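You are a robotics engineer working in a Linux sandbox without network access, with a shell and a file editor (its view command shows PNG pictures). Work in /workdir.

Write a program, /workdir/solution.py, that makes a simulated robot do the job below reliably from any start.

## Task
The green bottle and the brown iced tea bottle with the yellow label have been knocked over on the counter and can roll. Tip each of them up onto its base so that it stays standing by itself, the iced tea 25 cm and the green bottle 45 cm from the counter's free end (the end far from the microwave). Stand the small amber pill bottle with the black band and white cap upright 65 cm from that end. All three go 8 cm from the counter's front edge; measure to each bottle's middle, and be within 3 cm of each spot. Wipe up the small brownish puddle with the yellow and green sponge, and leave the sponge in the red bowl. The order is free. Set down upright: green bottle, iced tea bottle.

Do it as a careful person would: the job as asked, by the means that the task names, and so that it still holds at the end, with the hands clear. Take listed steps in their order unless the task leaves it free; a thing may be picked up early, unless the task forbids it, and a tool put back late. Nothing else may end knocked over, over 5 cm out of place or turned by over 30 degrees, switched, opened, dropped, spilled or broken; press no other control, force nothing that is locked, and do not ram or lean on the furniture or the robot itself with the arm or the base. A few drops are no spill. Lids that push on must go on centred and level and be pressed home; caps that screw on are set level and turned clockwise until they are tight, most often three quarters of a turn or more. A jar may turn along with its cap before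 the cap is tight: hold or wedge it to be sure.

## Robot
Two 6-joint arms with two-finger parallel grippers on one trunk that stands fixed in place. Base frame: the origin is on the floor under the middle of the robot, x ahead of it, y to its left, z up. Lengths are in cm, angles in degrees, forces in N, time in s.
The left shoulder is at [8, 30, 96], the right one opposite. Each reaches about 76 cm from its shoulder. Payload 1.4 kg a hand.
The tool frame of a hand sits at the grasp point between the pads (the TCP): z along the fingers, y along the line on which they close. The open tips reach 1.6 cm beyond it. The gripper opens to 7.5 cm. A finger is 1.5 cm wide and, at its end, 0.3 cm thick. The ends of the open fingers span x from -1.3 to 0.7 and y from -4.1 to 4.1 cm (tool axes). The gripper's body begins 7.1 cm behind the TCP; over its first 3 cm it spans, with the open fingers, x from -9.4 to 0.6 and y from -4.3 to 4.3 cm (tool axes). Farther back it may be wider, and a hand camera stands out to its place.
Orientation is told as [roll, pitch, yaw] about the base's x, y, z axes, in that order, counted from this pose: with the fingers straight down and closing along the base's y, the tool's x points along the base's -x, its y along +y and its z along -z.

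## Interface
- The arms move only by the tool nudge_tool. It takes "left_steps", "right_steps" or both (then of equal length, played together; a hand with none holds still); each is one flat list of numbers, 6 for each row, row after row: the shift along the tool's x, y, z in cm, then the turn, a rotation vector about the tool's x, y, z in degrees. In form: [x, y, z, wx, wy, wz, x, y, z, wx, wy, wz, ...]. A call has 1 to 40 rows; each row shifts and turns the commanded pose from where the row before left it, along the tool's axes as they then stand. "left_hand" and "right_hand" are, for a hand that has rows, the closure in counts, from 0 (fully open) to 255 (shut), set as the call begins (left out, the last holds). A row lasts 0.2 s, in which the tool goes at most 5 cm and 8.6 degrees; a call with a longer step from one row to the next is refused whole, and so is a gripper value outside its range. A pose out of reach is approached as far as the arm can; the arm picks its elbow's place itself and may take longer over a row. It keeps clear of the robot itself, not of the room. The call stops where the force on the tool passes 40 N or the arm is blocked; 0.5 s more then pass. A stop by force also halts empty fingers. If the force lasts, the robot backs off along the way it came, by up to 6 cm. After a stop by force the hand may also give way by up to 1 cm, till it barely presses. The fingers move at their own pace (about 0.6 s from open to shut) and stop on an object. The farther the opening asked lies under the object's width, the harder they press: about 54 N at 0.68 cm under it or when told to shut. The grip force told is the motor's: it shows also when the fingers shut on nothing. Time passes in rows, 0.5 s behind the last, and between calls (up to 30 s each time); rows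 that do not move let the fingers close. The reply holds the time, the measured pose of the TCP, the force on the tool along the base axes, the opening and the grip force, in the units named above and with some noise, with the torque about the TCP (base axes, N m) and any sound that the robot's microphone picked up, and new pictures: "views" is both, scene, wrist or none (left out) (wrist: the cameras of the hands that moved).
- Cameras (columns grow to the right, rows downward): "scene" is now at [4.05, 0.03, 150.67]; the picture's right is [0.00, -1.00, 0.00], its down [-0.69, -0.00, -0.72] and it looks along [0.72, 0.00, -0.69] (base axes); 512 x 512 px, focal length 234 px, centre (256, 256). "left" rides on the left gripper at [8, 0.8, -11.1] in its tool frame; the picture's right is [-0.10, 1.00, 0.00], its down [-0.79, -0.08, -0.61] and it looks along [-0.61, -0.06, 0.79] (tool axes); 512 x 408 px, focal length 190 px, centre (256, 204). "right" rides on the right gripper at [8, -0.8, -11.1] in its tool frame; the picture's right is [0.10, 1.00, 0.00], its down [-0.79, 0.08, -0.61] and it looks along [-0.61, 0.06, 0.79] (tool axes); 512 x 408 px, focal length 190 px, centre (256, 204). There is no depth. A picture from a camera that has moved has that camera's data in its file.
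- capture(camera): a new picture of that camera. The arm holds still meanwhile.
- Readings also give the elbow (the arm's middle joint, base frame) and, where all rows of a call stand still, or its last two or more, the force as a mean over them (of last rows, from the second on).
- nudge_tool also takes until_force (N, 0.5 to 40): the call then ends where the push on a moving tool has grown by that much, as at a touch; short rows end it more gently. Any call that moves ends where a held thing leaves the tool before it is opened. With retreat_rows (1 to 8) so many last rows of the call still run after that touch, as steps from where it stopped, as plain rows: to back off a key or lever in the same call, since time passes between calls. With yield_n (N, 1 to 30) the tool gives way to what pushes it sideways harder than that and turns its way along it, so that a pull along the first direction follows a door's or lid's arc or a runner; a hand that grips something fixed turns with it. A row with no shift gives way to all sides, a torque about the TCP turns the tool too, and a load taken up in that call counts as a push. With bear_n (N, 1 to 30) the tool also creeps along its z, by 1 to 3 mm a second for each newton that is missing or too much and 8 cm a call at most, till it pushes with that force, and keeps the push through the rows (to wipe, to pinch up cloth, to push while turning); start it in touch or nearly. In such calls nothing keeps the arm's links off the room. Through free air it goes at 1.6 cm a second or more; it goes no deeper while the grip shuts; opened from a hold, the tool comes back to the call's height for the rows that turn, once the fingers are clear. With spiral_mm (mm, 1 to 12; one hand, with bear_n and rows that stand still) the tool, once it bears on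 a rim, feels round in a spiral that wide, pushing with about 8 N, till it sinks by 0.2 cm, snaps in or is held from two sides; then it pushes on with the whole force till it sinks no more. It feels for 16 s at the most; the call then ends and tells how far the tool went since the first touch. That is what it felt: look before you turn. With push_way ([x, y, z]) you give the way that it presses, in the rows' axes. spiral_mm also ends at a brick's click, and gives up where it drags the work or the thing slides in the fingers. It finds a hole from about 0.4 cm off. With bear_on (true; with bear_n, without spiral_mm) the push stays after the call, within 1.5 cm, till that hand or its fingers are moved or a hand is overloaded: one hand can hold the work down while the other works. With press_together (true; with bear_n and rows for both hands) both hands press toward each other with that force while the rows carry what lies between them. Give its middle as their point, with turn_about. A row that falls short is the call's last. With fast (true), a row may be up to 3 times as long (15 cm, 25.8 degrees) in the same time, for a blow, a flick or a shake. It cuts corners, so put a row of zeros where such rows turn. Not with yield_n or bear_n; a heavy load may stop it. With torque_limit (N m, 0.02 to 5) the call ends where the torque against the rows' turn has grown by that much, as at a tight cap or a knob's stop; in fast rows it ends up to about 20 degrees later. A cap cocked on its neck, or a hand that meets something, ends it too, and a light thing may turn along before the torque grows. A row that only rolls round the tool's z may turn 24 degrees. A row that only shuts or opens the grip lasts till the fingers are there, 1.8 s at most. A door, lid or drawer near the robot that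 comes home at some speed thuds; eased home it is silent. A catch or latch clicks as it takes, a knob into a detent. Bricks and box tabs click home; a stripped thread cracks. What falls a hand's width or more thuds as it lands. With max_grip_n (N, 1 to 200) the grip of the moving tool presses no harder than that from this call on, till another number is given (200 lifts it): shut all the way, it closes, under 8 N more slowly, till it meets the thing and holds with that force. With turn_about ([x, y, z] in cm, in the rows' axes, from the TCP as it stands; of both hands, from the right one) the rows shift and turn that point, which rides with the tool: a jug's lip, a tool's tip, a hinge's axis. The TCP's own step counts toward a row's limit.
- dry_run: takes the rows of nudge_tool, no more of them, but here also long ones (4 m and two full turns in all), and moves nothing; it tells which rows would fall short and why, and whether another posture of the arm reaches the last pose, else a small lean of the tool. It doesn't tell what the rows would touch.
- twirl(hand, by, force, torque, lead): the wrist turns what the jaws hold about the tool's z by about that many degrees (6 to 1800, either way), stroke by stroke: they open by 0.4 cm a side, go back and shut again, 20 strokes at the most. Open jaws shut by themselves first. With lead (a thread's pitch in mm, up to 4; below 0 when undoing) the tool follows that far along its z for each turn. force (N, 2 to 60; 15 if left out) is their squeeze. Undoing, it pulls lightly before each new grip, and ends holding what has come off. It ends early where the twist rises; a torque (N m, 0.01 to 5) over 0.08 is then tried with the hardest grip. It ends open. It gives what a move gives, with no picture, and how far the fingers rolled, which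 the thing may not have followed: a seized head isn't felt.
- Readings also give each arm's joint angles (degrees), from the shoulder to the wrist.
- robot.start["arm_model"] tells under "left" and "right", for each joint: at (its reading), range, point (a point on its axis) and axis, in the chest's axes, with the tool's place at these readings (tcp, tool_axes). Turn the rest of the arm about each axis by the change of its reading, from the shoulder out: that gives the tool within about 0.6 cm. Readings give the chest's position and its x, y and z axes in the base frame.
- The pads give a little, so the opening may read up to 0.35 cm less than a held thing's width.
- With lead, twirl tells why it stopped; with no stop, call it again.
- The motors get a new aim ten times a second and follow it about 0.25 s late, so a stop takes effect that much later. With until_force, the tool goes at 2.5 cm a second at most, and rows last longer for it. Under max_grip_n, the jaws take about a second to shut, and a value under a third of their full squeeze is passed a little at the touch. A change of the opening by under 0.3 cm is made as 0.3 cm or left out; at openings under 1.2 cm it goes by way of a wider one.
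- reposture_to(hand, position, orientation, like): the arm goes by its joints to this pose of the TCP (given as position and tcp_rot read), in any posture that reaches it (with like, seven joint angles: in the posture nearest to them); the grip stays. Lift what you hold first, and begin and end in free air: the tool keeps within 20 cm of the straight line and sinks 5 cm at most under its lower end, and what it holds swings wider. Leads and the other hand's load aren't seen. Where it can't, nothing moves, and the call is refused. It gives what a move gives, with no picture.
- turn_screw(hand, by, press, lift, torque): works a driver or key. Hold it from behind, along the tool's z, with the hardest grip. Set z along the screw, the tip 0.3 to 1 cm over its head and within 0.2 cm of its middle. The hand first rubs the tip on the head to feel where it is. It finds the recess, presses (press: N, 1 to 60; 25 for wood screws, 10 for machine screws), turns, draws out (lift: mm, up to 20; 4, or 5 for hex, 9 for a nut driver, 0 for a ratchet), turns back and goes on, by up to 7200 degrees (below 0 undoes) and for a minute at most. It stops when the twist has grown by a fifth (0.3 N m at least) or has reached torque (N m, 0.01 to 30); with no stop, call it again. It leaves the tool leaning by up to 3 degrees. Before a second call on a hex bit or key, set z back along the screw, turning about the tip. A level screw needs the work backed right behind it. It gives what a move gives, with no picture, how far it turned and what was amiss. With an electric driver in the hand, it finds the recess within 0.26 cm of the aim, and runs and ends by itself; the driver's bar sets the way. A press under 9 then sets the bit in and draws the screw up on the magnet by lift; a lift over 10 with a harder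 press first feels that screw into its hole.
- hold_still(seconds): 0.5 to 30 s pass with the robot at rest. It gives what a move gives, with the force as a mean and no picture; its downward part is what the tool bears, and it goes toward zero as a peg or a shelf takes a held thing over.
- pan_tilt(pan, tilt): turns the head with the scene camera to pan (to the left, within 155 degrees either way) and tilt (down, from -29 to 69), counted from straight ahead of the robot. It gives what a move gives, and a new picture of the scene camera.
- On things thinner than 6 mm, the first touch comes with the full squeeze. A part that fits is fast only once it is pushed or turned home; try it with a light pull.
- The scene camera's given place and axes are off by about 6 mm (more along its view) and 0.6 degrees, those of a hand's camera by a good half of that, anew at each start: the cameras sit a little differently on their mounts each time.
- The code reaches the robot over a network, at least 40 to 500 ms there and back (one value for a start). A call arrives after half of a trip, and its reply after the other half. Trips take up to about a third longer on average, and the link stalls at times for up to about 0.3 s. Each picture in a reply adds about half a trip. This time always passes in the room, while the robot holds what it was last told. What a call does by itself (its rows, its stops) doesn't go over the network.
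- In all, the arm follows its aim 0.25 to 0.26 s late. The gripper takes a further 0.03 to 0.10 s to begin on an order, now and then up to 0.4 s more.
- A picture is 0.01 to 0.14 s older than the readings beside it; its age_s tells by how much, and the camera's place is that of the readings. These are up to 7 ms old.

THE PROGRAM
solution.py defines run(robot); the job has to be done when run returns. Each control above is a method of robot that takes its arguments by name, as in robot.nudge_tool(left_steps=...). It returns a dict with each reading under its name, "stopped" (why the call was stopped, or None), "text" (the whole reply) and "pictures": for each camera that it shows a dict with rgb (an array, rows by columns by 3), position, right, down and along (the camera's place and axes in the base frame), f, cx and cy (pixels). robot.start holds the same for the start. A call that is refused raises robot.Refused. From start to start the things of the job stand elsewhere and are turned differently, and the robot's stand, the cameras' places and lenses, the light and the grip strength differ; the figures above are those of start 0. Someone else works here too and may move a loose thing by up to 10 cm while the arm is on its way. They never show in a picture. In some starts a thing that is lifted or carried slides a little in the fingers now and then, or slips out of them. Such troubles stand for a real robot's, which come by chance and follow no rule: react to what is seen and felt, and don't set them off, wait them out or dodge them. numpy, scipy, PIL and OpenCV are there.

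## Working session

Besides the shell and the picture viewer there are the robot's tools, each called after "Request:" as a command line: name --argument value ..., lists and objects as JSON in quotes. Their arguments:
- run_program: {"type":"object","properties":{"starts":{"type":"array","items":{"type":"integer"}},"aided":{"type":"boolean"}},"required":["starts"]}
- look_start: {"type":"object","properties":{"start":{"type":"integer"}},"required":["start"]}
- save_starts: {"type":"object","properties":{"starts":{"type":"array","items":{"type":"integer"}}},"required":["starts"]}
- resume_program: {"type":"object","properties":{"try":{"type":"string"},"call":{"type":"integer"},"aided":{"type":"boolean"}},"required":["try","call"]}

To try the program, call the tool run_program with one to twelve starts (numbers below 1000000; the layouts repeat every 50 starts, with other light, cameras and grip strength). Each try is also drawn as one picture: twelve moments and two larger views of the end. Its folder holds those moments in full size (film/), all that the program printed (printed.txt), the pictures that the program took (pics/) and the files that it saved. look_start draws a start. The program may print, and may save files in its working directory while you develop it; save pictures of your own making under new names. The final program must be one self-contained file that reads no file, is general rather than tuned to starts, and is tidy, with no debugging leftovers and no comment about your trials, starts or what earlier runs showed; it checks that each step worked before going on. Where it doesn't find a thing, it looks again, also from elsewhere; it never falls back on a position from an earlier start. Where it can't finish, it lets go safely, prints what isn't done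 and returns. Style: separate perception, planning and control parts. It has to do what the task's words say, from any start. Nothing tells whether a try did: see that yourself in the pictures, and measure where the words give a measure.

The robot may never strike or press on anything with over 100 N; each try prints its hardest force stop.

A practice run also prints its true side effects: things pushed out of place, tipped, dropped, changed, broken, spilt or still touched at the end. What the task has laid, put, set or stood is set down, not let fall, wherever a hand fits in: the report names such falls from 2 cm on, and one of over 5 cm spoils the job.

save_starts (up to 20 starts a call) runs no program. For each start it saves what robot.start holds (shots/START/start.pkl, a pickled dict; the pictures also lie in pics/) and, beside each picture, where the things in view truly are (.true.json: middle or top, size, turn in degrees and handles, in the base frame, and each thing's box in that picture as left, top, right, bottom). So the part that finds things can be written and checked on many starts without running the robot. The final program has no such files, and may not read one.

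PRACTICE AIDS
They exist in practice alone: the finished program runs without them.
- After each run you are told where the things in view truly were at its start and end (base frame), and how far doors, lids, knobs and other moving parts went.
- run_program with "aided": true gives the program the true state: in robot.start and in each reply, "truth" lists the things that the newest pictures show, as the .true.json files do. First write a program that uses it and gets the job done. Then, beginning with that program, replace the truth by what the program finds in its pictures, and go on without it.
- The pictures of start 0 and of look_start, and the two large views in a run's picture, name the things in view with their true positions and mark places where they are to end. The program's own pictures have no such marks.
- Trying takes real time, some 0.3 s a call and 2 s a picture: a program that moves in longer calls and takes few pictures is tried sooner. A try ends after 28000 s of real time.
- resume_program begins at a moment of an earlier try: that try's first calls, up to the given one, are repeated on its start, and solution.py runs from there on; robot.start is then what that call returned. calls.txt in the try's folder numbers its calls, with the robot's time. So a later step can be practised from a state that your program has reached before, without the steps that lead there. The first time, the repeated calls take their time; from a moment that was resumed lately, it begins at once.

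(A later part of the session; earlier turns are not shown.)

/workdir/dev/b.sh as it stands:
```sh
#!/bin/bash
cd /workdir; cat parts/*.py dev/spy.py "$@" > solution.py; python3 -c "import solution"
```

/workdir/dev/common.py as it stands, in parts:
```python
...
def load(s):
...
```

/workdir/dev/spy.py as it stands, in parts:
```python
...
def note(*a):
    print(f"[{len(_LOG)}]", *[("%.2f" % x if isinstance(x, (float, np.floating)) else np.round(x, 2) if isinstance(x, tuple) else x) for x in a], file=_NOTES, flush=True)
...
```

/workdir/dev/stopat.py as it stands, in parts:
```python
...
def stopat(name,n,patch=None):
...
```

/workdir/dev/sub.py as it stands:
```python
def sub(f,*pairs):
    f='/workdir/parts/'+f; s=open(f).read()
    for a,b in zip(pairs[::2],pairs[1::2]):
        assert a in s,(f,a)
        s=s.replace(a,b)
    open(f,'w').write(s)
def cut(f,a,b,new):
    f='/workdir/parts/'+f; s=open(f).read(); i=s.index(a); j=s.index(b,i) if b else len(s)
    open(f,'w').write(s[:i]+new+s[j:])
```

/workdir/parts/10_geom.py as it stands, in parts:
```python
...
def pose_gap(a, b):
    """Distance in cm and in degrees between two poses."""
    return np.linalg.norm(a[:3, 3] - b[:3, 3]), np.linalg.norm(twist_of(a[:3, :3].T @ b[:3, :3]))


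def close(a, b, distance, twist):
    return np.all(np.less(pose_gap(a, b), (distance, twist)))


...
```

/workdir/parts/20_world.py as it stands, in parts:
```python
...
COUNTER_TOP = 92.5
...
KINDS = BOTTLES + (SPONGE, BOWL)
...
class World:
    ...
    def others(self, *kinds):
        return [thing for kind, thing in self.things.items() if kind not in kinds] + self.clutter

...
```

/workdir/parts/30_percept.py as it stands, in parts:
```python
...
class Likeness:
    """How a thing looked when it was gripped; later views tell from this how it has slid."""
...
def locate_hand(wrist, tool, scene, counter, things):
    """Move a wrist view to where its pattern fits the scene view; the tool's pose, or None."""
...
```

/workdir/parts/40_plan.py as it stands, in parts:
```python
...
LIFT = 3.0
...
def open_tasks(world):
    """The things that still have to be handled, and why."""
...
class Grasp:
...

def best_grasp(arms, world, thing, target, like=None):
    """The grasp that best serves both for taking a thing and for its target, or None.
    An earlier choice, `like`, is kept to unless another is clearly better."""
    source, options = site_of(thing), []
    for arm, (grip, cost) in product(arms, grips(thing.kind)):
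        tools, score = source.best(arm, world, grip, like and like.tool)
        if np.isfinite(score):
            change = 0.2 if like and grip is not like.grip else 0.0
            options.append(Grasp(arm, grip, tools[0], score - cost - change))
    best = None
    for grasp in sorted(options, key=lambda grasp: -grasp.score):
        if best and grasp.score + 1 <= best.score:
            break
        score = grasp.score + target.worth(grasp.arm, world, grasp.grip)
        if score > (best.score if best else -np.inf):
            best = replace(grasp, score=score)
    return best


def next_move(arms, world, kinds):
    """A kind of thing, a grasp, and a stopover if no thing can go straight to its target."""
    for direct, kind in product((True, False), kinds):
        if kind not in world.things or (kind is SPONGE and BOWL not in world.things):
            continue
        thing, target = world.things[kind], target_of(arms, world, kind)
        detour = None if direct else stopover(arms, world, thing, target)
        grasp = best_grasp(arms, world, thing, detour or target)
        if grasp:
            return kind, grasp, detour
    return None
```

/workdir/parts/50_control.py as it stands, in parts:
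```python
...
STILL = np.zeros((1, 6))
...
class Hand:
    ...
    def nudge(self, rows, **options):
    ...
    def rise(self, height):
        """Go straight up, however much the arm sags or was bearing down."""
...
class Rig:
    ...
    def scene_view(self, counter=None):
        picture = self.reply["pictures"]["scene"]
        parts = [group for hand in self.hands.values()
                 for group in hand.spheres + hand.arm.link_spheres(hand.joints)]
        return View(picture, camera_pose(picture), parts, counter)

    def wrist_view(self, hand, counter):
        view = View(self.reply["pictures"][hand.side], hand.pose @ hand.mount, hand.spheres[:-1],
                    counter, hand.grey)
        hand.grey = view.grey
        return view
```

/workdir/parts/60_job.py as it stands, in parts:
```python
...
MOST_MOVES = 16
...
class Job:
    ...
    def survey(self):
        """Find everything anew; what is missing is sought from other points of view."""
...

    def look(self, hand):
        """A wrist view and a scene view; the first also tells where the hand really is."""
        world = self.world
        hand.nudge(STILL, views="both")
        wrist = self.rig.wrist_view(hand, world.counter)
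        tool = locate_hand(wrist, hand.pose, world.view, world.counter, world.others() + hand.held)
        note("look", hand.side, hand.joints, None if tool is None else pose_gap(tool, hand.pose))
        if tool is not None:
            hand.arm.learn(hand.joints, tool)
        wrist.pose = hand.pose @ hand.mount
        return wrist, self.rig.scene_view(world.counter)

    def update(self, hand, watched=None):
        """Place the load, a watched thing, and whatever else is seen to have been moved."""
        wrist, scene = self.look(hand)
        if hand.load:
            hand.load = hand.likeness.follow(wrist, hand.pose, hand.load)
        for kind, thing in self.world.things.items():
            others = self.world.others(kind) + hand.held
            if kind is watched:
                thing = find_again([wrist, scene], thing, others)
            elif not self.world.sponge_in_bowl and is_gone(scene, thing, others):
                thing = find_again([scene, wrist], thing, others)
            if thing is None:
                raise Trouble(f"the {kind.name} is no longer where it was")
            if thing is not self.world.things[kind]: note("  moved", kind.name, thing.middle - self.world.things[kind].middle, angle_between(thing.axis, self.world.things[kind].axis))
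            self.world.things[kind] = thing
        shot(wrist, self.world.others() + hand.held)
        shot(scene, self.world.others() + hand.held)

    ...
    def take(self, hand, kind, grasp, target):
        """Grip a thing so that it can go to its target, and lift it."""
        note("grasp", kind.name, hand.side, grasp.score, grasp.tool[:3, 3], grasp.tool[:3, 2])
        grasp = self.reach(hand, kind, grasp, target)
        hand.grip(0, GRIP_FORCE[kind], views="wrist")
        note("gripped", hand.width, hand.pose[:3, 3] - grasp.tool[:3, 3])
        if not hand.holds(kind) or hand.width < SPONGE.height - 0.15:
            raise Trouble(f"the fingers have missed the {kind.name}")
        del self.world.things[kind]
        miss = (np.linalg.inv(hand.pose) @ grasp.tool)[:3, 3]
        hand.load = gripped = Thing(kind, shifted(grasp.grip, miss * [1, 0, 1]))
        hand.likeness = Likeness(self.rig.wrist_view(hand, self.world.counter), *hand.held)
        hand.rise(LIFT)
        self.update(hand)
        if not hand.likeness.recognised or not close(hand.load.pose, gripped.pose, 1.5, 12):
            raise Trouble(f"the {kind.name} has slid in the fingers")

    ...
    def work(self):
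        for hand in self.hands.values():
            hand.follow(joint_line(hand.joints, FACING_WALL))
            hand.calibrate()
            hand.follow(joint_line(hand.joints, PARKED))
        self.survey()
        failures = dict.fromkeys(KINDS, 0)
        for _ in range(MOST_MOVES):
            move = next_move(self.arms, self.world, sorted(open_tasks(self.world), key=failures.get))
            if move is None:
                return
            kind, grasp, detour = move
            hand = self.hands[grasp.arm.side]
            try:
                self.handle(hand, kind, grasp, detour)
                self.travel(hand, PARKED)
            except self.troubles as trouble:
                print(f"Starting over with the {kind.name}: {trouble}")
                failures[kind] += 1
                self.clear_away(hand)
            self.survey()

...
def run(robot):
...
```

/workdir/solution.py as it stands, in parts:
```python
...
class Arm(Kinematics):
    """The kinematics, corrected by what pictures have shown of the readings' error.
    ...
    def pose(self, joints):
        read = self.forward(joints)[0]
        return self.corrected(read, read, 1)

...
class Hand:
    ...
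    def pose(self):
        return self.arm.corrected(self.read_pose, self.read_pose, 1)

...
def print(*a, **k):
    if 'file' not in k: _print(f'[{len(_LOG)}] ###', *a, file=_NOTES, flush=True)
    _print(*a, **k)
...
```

```bash
cd /workdir; cat dev/sub.py; cat dev/stopat.py; cat runs/017_start247/notes.txt | head -120
```

```text
def sub(f,*pairs):
    f='/workdir/parts/'+f; s=open(f).read()
    for a,b in zip(pairs[::2],pairs[1::2]):
        assert a in s,(f,a)
        s=s.replace(a,b)
    open(f,'w').write(s)
def cut(f,a,b,new):
    f='/workdir/parts/'+f; s=open(f).read(); i=s.index(a); j=s.index(b,i) if b else len(s)
    open(f,'w').write(s[:i]+new+s[j:])
"""stopat(run, n): replays a run with its own program up to call n; gives (module, job)."""
import sys,pickle,os,types,numpy as np
class Stop(BaseException): pass
def stopat(name,n,patch=None):
    d=f'/workdir/runs/{name}'
    full=open(d+'/solution.py').read(); src=full[:full.index('# ---- development only')]
    M=types.ModuleType('m'); sys.modules['m']=M; M.note=M.shot=lambda *a:None; exec(src,M.__dict__)
    start,LOG=pickle.load(open(d+'/log.pkl','rb'))
    class R:
        Refused=KeyError; n=0
        def __getattr__(s,k):
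            def f(**a):
                if s.n==n: raise Stop
                s.n+=1; assert LOG[s.n-1][0]==k
                return LOG[s.n-1][2]
            return f
    r=R(); r.start=start; job=M.Job(r); M.robot=r
    if patch: patch(M,job)
    try: job.work()
    except Stop: pass
    return M,job
[2] mount [ 0.04 -0.05 -0.44]
[5] mount [ 0.07  0.18 -0.11]
[8] counter [ 34.55 -71.82  92.5 ] -12.28
[8] found green bottle 0.88 [21.54 47.81  2.7 ] [-1.   -0.02  0.  ]
[8] found sponge 0.88 [  5.74 103.18   1.55] [0. 0. 1.]
[8] found iced tea bottle 0.79 [10.86 28.74  3.3 ] [-1.   -0.02  0.  ]
[8] found pill bottle 0.77 [24.99 76.29  6.2 ] [0. 0. 1.]
[8] found red bowl 0.72 [41.28 77.95  2.95] [0. 0. 1.]
[8] sponge share 0.00
[8] sponge share 0.00
[8] puddle [62.44 25.64 91.46  0.  ]
[8] grasp green bottle right 1.99 [ 56.8  -23.82  94.87] [ 0.57  0.01 -0.82]
[10] look right [ 7.5 28.7 62.1 54.1 93.3  5.9] [1.62 3.94]
[10] again green bottle [0.88 0.87]
[10]   moved green bottle [ 0.07 -0.03  0.01] 0.16
[10] aim 1.98 [ 56.87 -23.85  94.89] [ 0.57  0.01 -0.82]
[18] gripped 5.25 [-0.01 -0.32 -0.01]
[21] look right [ 7.5 26.3 75.  43.2 91.6  5.8] [0.2  0.17]
[21] in hand 1185 [ 0.   -0.06  0.   -0.52  0.  ] 0.72 0.76
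[21] carry 1.00 [ 42.42 -27.01  99.09] [ 0.55 -0.61 -0.57]
[24] look right [  30.8    1.8  115.5   48.4  139.3 -106. ] [1.54 1.44]
[24] in hand 1185 [-0.12 -0.06  0.   -1.57  0.  ] 0.46 0.52
[24] carry 1.00 [ 42.5  -27.1   99.15] [ 0.56 -0.62 -0.55]
[28] down [ 0.2  -0.22  0.05] 5.21
[29] look right [  32.8    3.4  125.9   34.4  145.3 -105.1] [0.07 0.17]
[29] in hand 1185 [ 0.   -0.06  0.3  -2.1   0.  ] 0.27 0.47
[33] counter [ 34.56 -71.82  92.5 ] -12.28
[33] found green bottle 0.95 [ 8.33 44.84  7.65] [0. 0. 1.]
[33] found sponge 0.88 [  5.74 103.19   1.55] [0. 0. 1.]
[33] found iced tea bottle 0.78 [10.85 28.73  3.3 ] [-1.   -0.02  0.  ]
[33] found pill bottle 0.77 [25.02 76.27  6.2 ] [0. 0. 1.]
[33] found red bowl 0.72 [41.29 77.96  2.95] [0. 0. 1.]
[33] sponge share 0.00
[33] sponge share 0.00
[33] puddle [63.33 25.61 91.47  0.  ]
[33] grasp iced tea bottle right 1.96 [ 46.65 -42.97  95.44] [ 0.42  0.01 -0.91]
[35] look right [-20.2  14.8  74.9  62.3  79.3 -18.1] [0.71 1.09]
[35] again iced tea bottle [0.85 0.79]
[35]   moved iced tea bottle [0.03 0.13 0.04] 0.86
[35] aim 1.68 [ 46.68 -42.82  95.48] [ 0.42  0.01 -0.91]
[39] gripped 6.33 [-0.01 -0.   -0.06]
[42] look right [-20.2  17.6  83.   57.3  78.3 -20.1] [0.17 0.39]
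[42] in hand 1198 [0. 0. 0. 0. 0.] 0.78 0.78
[42] carry 0.75 [ 42.7  -46.51 101.35] [ 0.73  0.53 -0.42]
[45] look right [-50.4  14.8 105.8  49.   28.1  98.7] [1.7  2.32]
[45] in hand 1198 [ -1.32  -1.2    2.7  -15.75   0.  ] -0.04 0.16
[45] ### Starting over with the iced tea bottle: the iced tea bottle cannot get to its place in this grip
[50] counter [ 34.56 -71.81  92.5 ] -12.28
[50] found green bottle 0.95 [ 8.32 44.83  7.65] [0. 0. 1.]
[50] found sponge 0.88 [  5.73 103.17   1.55] [0. 0. 1.]
[50] found iced tea bottle 0.83 [ 9.78 24.26 10.3 ] [0. 0. 1.]
[50] found pill bottle 0.77 [25.   76.26  6.2 ] [0. 0. 1.]
[50] found red bowl 0.72 [41.28 77.95  2.95] [0. 0. 1.]
[50] sponge share 0.00
[50] sponge share 0.00
[50] puddle [63.33 25.57 91.45  0.  ]
[50] grasp pill bottle left 1.90 [ 59.31   4.65 101.3 ] [ 0.87 -0.   -0.5 ]
[52] look left [ 36.4  19.9  80.8  24.2 120.6  20. ] None
[52] again pill bottle [ 0.05 -0.03]
[52] searched pill bottle [0.   0.08]
[52] ### Starting over with the pill bottle: the pill bottle is no longer where it was
[57] counter [ 34.56 -71.82  92.5 ] -12.28
[57] found green bottle 0.95 [ 8.3  44.85  7.65] [0. 0. 1.]
[57] found sponge 0.88 [  5.74 103.18   1.55] [0. 0. 1.]
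[57] found iced tea bottle 0.83 [ 9.79 24.27 10.3 ] [0. 0. 1.]
[57] found pill bottle 0.77 [25.01 76.27  6.2 ] [0. 0. 1.]
[57] found red bowl 0.72 [41.28 77.96  2.95] [0. 0. 1.]
[57] sponge share 0.00
[57] sponge share 0.00
[57] puddle [62.44 25.65 91.41  0.  ]
[57] grasp sponge left 1.74 [36.58 30.62 94.7 ] [ 0.68  0.19 -0.71]
[59] look left [  7.1 -25.7 122.9  40.  105.   16.1] None
[59] again sponge [0.25 0.45]
[59] searched sponge [0.77 0.13]
[59]   moved sponge [-2.66 -0.21  0.  ] 0.00
[59] aim 1.67 [33.86 30.68 94.7 ] [ 0.7   0.12 -0.71]
[64] look left [  2.2 -29.5 135.5  29.9  98.3   8.3] None
[64] again sponge [ 0.51 -0.05]
[64] searched sponge [ 0.51 -0.05]
[64]   moved sponge [-0.48 -0.06  0.  ] 0.00
[64] aim 1.74 [33.37 30.76 94.7 ] [ 0.7   0.09 -0.71]
[69] gripped 0.00 [-0.12 -0.05 -0.07]
[69] ### Starting over with the sponge: the fingers have missed the sponge
[73] counter [ 34.58 -71.82  92.5 ] -12.28
[73] found green bottle 0.95 [ 8.31 44.85  7.65] [0. 0. 1.]
[73] found iced tea bottle 0.83 [ 9.78 24.28 10.3 ] [0. 0. 1.]
[73] found sponge 0.83 [  6.01 103.07   1.55] [0. 0. 1.]
[73] found pill bottle 0.77 [25.   76.28  6.2 ] [0. 0. 1.]
[73] found red bowl 0.72 [41.28 77.95  2.95] [0. 0. 1.]
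[73] sponge share 0.00
[73] sponge share 0.00
[73] puddle [61.89 25.64 91.43  0.  ]
[73] grasp iced tea bottle right 1.64 [ 44.54 -47.48 102.9 ] [ 0.96 -0.04 -0.26]
[75] look right [-51.3 -30.5 138.5  -1.6  42.8 -13.7] None
[75] again iced tea bottle [0.35 0.82]
[75] searched iced tea bottle [0.35 0.82]
[75]   moved iced tea bottle [-0.28  0.62  0.78] 0.00
[75] aim 1.64 [ 44.26 -46.85 103.68] [ 0.97  0.   -0.26]
[81] gripped 6.47 [ 0.02  0.11 -0.06]
[85] look right [-39.9 -17.8 125.8   5.6  51.3 -10.1] None
[85] in hand 1201 [-0.06  0.    0.3  -2.62  0.  ] 0.66 0.74
[85] carry 1.00 [ 42.76 -46.76 102.78] [ 0.95  0.01 -0.3 ]
[87] look right [-41.5 -18.6 131.7  -4.9  49.2 -11.8] None
[87] in hand 1201 [0. 0. 0. 0. 0.] 0.82 0.82
[87] carry 1.00 [ 42.76 -46.76 102.78] [ 0.95  0.01 -0.3 ]
[90] down [ 0.59 -0.34  1.  ] 6.47
[91] look right [-41.5 -16.9 138.6 -16.1  49.  -12.8] None
[91] in hand 1201 [0.   0.   0.   1.05 0.3 ] 0.85 0.88
[95] counter [ 34.54 -71.81  92.5 ] -12.28
[95] found green bottle 0.96 [ 8.34 44.83  7.65] [0. 0. 1.]
[95] found iced tea bottle 0.84 [ 8.74 23.7  10.3 ] [0. 0. 1.]
[95] found sponge 0.83 [  6.   103.07   1.55] [0. 0. 1.]
[95] found pill bottle 0.77 [25.01 76.28  6.2 ] [0. 0. 1.]
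[95] found red bowl 0.72 [41.29 77.96  2.95] [0. 0. 1.]
[95] sponge share 0.00
[95] sponge share 0.00
[95] puddle [62.56 25.65 91.47  0.  ]
[95] grasp pill bottle left 1.90 [ 59.3    4.66 101.3 ] [ 0.87 -0.   -0.5 ]
[97] look left [ 36.7  19.7  81.1  24.5 120.8  20.1] None
[97] again pill bottle [0.12 0.  ]
```

```bash
cd /workdir; export OMP_NUM_THREADS=1; python3 -c "
import solution as S, numpy as np
for s in S.SIDES:
    a=S.Arm(s); p=a.pose(S.LOOKOUT); c=p@S.CAMERA
    print(s,p[:3,3],p[:3,2],'cam',c[:3,3],c[:3,2])
"; grep -h " look " runs/0*/notes.txt | awk '{gsub(/[][]/," "); if ($5>-12 && $5<3 && $6>45 && $6<65 && $7>70) print}' | head -20; grep -h "counter \[" runs/017*/notes.txt | awk '{print $3,$4,$5,$6}' | sort -u | awk 'NR%6==0'
```

```text
left [ 37.6   33.81 125.51] [ 0.77  0.   -0.64] cam [ 26.53  40.74 129.58] [ 0.8  -0.53 -0.28]
right [ 37.6  -33.81 125.51] [ 0.77  0.   -0.64] cam [ 26.53 -40.74 129.58] [ 0.8   0.53 -0.28]
 141  look left   -0.2  -5.2  55.6  79.6  89.8 -59.4   1.14 1.58 
 144  look right   -0.3  -5.7  56.4  79.1  89.9 -59.7   1.09 0.71 
 183  look left    0.   -5.6  56.3  78.8  90.2 -59.8   0.13 0.12 
 186  look right    0.1  -5.6  56.1  78.9  90.3 -59.7   1.73 0.73 
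 223  look left    0.4  -5.1  54.9  80.1  90.1 -59.3   0.34 1.15 
 226  look right   -0.8  -5.9  56.5  78.8  89.7 -59.9   0.3  0.23 
 100  look left    0.2  -5.8  56.4  79.2  90.9 -59.6   0.63 1.07 
 103  look right    0.2  -5.5  56.1  79.1  90.4 -59.5   0.58 0.47 
[ 28.02 -44.5 92.5
[ 31.79 -56.44 92.5
[ 32.33 -50.36 92.5
[ 32.4 -70.61 92.5
[ 32.64 -59.7 92.5
[ 32.84 -50.56 92.5
[ 33.22 -60.98 92.5
[ 33.38 -50.6 92.5
[ 33.56 -69.81 92.5
[ 34.56 -71.83 92.5
```

```bash
cd /workdir/dev; export OMP_NUM_THREADS=1; cat > t_first.py <<'EOF'
import sys,pickle,glob,os,numpy as np
from stopat import stopat
np.set_printoptions(precision=2,suppress=True,linewidth=200)
for name in sys.argv[1:]:
    start,LOG=pickle.load(open(f'/workdir/runs/{name}/log.pkl','rb'))
    M,job=stopat(name,8)
    w=job.world
    for side,hand in job.hands.items():
        job.rig.reply=start
        view=job.rig.wrist_view(hand,w.counter)
        tool=M.locate_hand(view,hand.pose,w.view,w.counter,w.others())
        out=None if tool is None else np.array(M.pose_gap(tool,hand.pose))
        # first own look
        i=next((i for i,(n,k,r) in enumerate(LOG) if i>8 and k.get('views')=='both' and side+'_steps' in k),None)
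        res=[]
        j0=hand.joints
        if i is not None:
            for learn in (0,1):
                if learn:
                    if tool is None: break
                    hand.arm.learn(j0,tool)
                job.rig.reply=LOG[i][2]
                v=job.rig.wrist_view(hand,w.counter)
                t=M.locate_hand(v,hand.pose,w.view,w.counter,w.others())
                res.append(None if t is None else np.array(M.pose_gap(t,hand.pose)))
        print(name,side,j0,out,'| first look',*res,flush=True)
EOF
(python3 t_first.py 017_start237 017_start238 017_start240 017_start242 017_start243 017_start244 > /tmp/a.txt 2>&1 &
python3 t_first.py 017_start245 017_start246 017_start247 017_start248 017_start249 017_start278 > /tmp/b.txt 2>&1; wait); cat /tmp/a.txt /tmp/b.txt
```

```text
017_start237 left [-0.3  4.9 87.5 87.8 89.5 -0.3] [0.85 3.27] | first look [0.53 1.61] [0.55 1.26]
017_start237 right [-36.2   1.4  90.7  87.5  90.5 -36. ] None | first look [0.67 3.05]
017_start238 left [ 0.   4.8 87.4 87.7 90.4 -0.2] [0.66 1.53] | first look [0.62 1.27] [0.37 0.6 ]
017_start238 right [-36.2   1.3  90.8  87.7  90.5 -35.8] [0.39 0.88] | first look [0.56 1.56] [0.48 1.04]
017_start240 left [-0.1  4.8 87.4 87.5 89.6 -0.2] [1.2  1.85] | first look [1.07 3.05] [0.53 1.56]
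017_start240 right [-36.2   1.4  90.8  87.9  90.3 -35.8] [0.89 3.86] | first look [1.02 2.52] [1.7  1.66]
017_start242 left [-0.2  4.8 87.4 87.6 90.3 -0.3] [0.51 1.96] | first look [0.48 2.05] [0.44 1.05]
017_start242 right [-36.2   1.3  90.7  87.5  90.5 -35.9] [0.71 3.73] | first look [1.57 3.19] [1.17 3.36]
017_start243 left [-0.1  4.8 87.5 87.7 89.5 -0.2] [0.77 1.32] | first look [0.61 1.35] [0.26 1.02]
017_start243 right [-36.2   1.3  90.7  87.6  90.4 -35.9] [0.25 2.56] | first look [0.41 2.1 ] [0.33 0.47]
017_start244 left [ 0.   4.8 87.4 87.2 89.5 -0.3] [0.57 2.99] | first look [1.66 3.89] [1.47 1.23]
017_start244 right [-36.2   1.3  90.7  87.5  90.4 -36. ] [0.63 4.09] | first look [0.98 3.4 ] [1.38 2.72]
017_start245 left [-0.3  4.9 87.5 88.2 89.6 -0.2] [1.29 4.03] | first look [2.   4.61] [2.15 1.77]
017_start245 right [-36.2   1.3  90.8  87.6  90.5 -35.9] [0.36 2.65] | first look [1.   2.83] [0.77 1.81]
017_start246 left [ 0.4  4.8 87.4 87.6 89.7 -0.2] [1.05 3.29] | first look [0.77 4.55] [0.62 2.8 ]
017_start246 right [-36.2   1.3  90.8  87.5  90.6 -35.8] [0.43 5.62] | first look [0.81 5.87] [0.97 2.89]
017_start247 left [ 0.1  4.9 87.5 88.2 89.6 -0.2] [1.18 6.45] | first look None [1.92 1.84]
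017_start247 right [-36.2   1.3  90.8  87.5  90.5 -36. ] None | first look [1.62 3.94]
017_start248 left [ 0.3  4.8 87.4 87.6 90.3 -0.2] [1.1  1.07] | first look [0.91 1.11] [0.48 0.46]
017_start248 right [-36.2   1.3  90.8  87.5  90.4 -36.4] [0.61 2.23] | first look [1.14 2.04] [0.73 1.69]
017_start249 left [ 0.3  4.7 87.4 87.4 89.6 -0.2] [1.21 5.66] | first look [1.1  3.13] [1.07 1.36]
017_start249 right [-36.2   1.3  90.7  87.6  89.4 -35.8] None | first look [1.   5.59]
017_start278 left [-0.3  4.8 87.4 86.8 90.3 -0.2] [0.64 3.96] | first look [2.03 4.37] [1.58 1.39]
017_start278 right [-36.2   1.5  90.9  88.3  90.4 -35.7] [0.38 6.48] | first look [1.19 6.18] [1.44 0.37]
```

```bash
cd /workdir; cp -r parts old/parts_ctx7; cd dev; export OMP_NUM_THREADS=1; python3 - <<'EOF'
from sub import *
cut('60_job.py','    def look(self, hand):','    def update(self','''    def locate(self, hand):
        """The newest wrist view, which also tells where the hand really is."""
        world = self.world
        wrist = self.rig.wrist_view(hand, world.counter)
        tool = locate_hand(wrist, hand.pose, world.view, world.counter, world.others() + hand.held)
        note("look", hand.side, hand.joints, None if tool is None else pose_gap(tool, hand.pose))
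        if tool is not None:
            hand.arm.learn(hand.joints, tool)
        wrist.pose = hand.pose @ hand.mount
        return wrist

    def locate_at_start(self):
        """The first wrist views look steeply at the marble, and show how far off the readings are."""
        newest, self.rig.reply = self.rig.reply, self.rig.robot.start
        try:
            for hand in self.hands.values():
                self.locate(hand)
        finally:
            self.rig.reply = newest

    def look(self, hand):
        """A new wrist view and a new scene view."""
        hand.nudge(STILL, views="both")
        return self.locate(hand), self.rig.scene_view(self.world.counter)

''')
sub('60_job.py','''        self.survey()
        failures = dict.fromkeys(KINDS, 0)
        for _ in range(MOST_MOVES):
            move = next_move(self.arms, self.world, sorted(open_tasks(self.world), key=failures.get))
''','''        self.survey()
        self.locate_at_start()
        failed = {kind: [] for kind in KINDS}
        for _ in range(MOST_MOVES):
            move = next_move(self.arms, self.world, failed)
''','failures[kind] += 1','failed[kind].append(grasp)',
'''        hand.rise(LIFT)
        self.update(hand)
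        if not hand.likeness.recognised''','''        hidden_by_counter = (hand.pose @ hand.mount)[2, 3] < COUNTER_TOP + 0.5
        hand.rise(LIFT)
        if hidden_by_counter:
            hand.likeness = Likeness(self.look(hand)[0], *hand.held)
            return
        self.update(hand)
        if not hand.likeness.recognised''')
sub('40_plan.py','''def best_grasp(arms, world, thing, target, like=None):
    """The grasp that best serves both for taking a thing and for its target, or None.
    An earlier choice, `like`, is kept to unless another is clearly better."""''',
'''def best_grasp(arms, world, thing, target, like=None, failed=()):
    """The grasp that best serves both for taking a thing and for its target, or None.
    Up to a point, the earlier choice `like` is kept to and failed ones are shunned."""''',
'''            change = 0.2 if like and grip is not like.grip else 0.0
            options.append(Grasp(arm, grip, tools[0], score - cost - change))
''','''            doubts = sum(other.arm is arm and close(other.grip, grip, 9, 12) for other in failed)
            doubts += like is not None and grip is not like.grip
            options.append(Grasp(arm, grip, tools[0], score - cost - 0.2 * doubts))
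''',
'''def next_move(arms, world, kinds):
    """A kind of thing, a grasp, and a stopover if no thing can go straight to its target."""
''','''def next_move(arms, world, failed):
    """A kind of thing, a grasp, and a stopover if no thing can go straight to its target."""
    kinds = sorted(open_tasks(world), key=lambda kind: len(failed[kind]))
''','grasp = best_grasp(arms, world, thing, detour or target)','grasp = best_grasp(arms, world, thing, detour or target, failed=failed[kind])')
EOF
cat > t_grey.py <<'EOF'
import sys,pickle,glob,os,numpy as np
from stopat import stopat
np.set_printoptions(precision=1,suppress=True,linewidth=200)
for name in sys.argv[1:]:
    start,LOG=pickle.load(open(f'/workdir/runs/{name}/log.pkl','rb'))
    M,job=stopat(name,8)
    w=job.world
    for side,hand in job.hands.items():
        res=[]
        for r in [start]+[r for i,(n,k,r) in enumerate(LOG) if i>8 and k.get('views')=='both' and side+'_steps' in k][:5]:
            job.rig.reply=r; hand.grey=None
            res.append(job.rig.wrist_view(hand,w.counter).grey)
        print(name,side,*res,flush=True)
EOF
(python3 t_grey.py 017_start237 017_start238 017_start240 017_start242  > /tmp/a.txt 2>&1 &
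python3 t_grey.py 017_start245 017_start246 017_start247 017_start249 > /tmp/b.txt 2>&1; wait); cat /tmp/a.txt /tmp/b.txt; sed -n '/\[12[0-9]\]/,/\[14[0-9]\]/p' ../runs/017_start242/notes.txt | head -30
```

```text
017_start237 left [106. 103.  94.] [78. 74. 68.] [85. 81. 74.] [96. 94. 86.] [97. 95. 87.] [101.  97.  90.]
017_start237 right [104.  98.  95.] [97. 92. 88.] [100.  94.  92.] [95. 88. 86.] [100.  94.  91.] [91. 84. 81.]
017_start238 left [144. 128. 108.] [106.  93.  79.] [97. 85. 73.] [104.  92.  78.] [98. 88. 75.] [89. 78. 66.]
017_start238 right [108.  96.  81.] [92. 80. 67.] [98. 85. 72.] [88. 75. 63.] [104.  89.  75.] [90. 77. 64.]
017_start240 left [136. 127. 115.] [95. 94. 86.] [92. 88. 80.] [94. 89. 81.] [90. 85. 77.] [90. 85. 77.]
017_start240 right [91. 82. 73.] [78. 70. 61.] [75. 67. 59.] [82. 73. 64.] [76. 67. 59.] [66. 58. 50.]
017_start242 left [141. 132. 119.] [92. 84. 75.] [105.  97.  89.] [103.  95.  87.] [115. 107.  98.] [104.  96.  87.]
017_start242 right [91. 84. 77.] [90. 82. 74.] [87. 81. 73.] [72. 65. 58.] [81. 73. 66.] [100.  90.  82.]
017_start245 left [121. 112. 103.] [110. 104.  96.] [109. 101.  92.] [106.  99.  92.] [94. 89. 82.] [82. 78. 70.]
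017_start245 right [90. 87. 83.] [81. 77. 72.] [91. 87. 82.] [86. 81. 78.] [88. 84. 80.] [80. 75. 71.]
017_start246 left [131. 124. 113.] [90. 86. 79.] [98. 92. 85.] [100.  98.  91.] [98. 94. 87.] [89. 88. 78.]
017_start246 right [110. 103.  96.] [89. 83. 77.] [81. 76. 70.] [91. 83. 78.] [88. 81. 75.] [79. 73. 67.]
017_start247 left [110.  99.  89.] [83. 73. 66.] [89. 81. 73.] [114. 105.  95.] [88. 78. 70.] [78. 71. 63.]
017_start247 right [112. 103.  95.] [79. 74. 67.] [65. 60. 55.] [79. 73. 67.] [79. 73. 67.] [66. 61. 55.]
017_start249 left [144. 131. 119.] [90. 83. 75.] [79. 71. 63.] [96. 86. 79.] [95. 87. 79.] [85. 78. 70.]
017_start249 right [114. 100.  91.] [90. 81. 73.] [102.  91.  82.] [100.  88.  79.] [102.  90.  81.] [89. 78. 70.]
[120] down [ 0.41  0.22 -0.42] 4.03
[125] counter [ 31.79 -56.44  92.5 ] -1.49
[125] found green bottle 0.87 [20.69 48.08  2.7 ] [-1.   -0.04  0.  ]
[125] found red bowl 0.86 [49.23 79.23  2.95] [0. 0. 1.]
[125] found iced tea bottle 0.83 [ 8.91 24.99 10.3 ] [0. 0. 1.]
[125] found sponge 0.83 [ 11.84 100.35   1.55] [0. 0. 1.]
[125] found pill bottle 0.80 [ 8.13 65.15  6.2 ] [0. 0. 1.]
[125] sponge share 0.00
[125] sponge share 0.00
[125] puddle None
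[125] grasp sponge left -0.78 [41.68 43.8  94.7 ] [ 0.97 -0.01 -0.26]
[127] look left [-37.2 -23.3 142.4 -11.8  55.8 -12.8] None
[127] again sponge [0.53 0.75]
[127]   moved sponge [0.5  0.02 0.  ] 0.00
[127] aim -1.02 [42.18 43.75 94.7 ] [ 0.97  0.01 -0.26]
[131] gripped 4.23 [ 0.06 -0.02 -0.07]
[134] look left [-32.1 -12.6 146.8 -26.   61.2 -10.5] None
[134] in hand 1164 [  0.96   0.48  -2.4  -18.9    0.9 ] 0.42 0.53
[134] ### Starting over with the sponge: the sponge has slid in the fingers
[134] carry 0.96 [41.03 43.47 95.69] [ 0.83 -0.04 -0.56]
[136] look left [-30.9 -11.7 127.8  11.   63.9 -19.6] [0.21 0.33]
[136] in hand 1164 [-0.12  0.12 -0.3   1.05  0.  ] 0.41 0.41
[136] carry 0.96 [41.03 43.47 95.69] [ 0.83 -0.04 -0.56]
[141] down [ 0.83  0.43 -1.16] 4.23
```

```bash
cd /workdir/dev; export OMP_NUM_THREADS=1; python3 - <<'EOF'
from sub import *
sub('60_job.py','''                self.locate(hand)
        finally:''','''                self.locate(hand)
                hand.grey = None    # the light is another one close to the things
        finally:''')
EOF
./b.sh; cd /workdir; cat > /tmp/t.py <<'EOF'
import sys,pickle,os; sys.path.insert(0,'/workdir'); os.chdir('/tmp')
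import solution as S
start,LOG=pickle.load(open('/workdir/runs/017_start247/log.pkl','rb'))
class Stop(BaseException): pass
class R:
    Refused=KeyError; n=0
    def __getattr__(s,k):
        def f(**a):
            if s.n==12: raise Stop
            s.n+=1; return LOG[s.n-1][2]
        return f
r=R(); r.start=start
try: S.run(r)
except Stop: pass
print(open('/tmp/notes.txt').read())
EOF
python3 /tmp/t.py
```

```text
[2] mount [ 0.04 -0.05 -0.44]
[5] mount [ 0.07  0.18 -0.11]
[8] counter [ 34.55 -71.82  92.5 ] -12.28
[8] found green bottle 0.88 [21.54 47.81  2.7 ] [-1.   -0.02  0.  ]
[8] found sponge 0.88 [  5.74 103.18   1.55] [0. 0. 1.]
[8] found iced tea bottle 0.79 [10.86 28.74  3.3 ] [-1.   -0.02  0.  ]
[8] found pill bottle 0.77 [24.99 76.29  6.2 ] [0. 0. 1.]
[8] found red bowl 0.72 [41.28 77.95  2.95] [0. 0. 1.]
[8] sponge share 0.00
[8] sponge share 0.00
[8] puddle [62.44 25.64 91.46  0.  ]
[8] look left [ 0.1  4.9 87.5 88.2 89.6 -0.2] [1.18 6.45]
[8] look right [-36.2   1.3  90.8  87.5  90.5 -36. ] None
[8] grasp green bottle right 1.99 [ 56.8  -23.82  94.87] [ 0.57  0.01 -0.82]
[10] look right [ 7.5 28.7 62.1 54.1 93.3  5.9] [1.62 3.94]
[10] again green bottle [0.88 0.87]
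[10]   moved green bottle [ 0.07 -0.03  0.01] 0.16
[10] aim 1.98 [ 56.87 -23.85  94.89] [ 0.57  0.01 -0.82]
```

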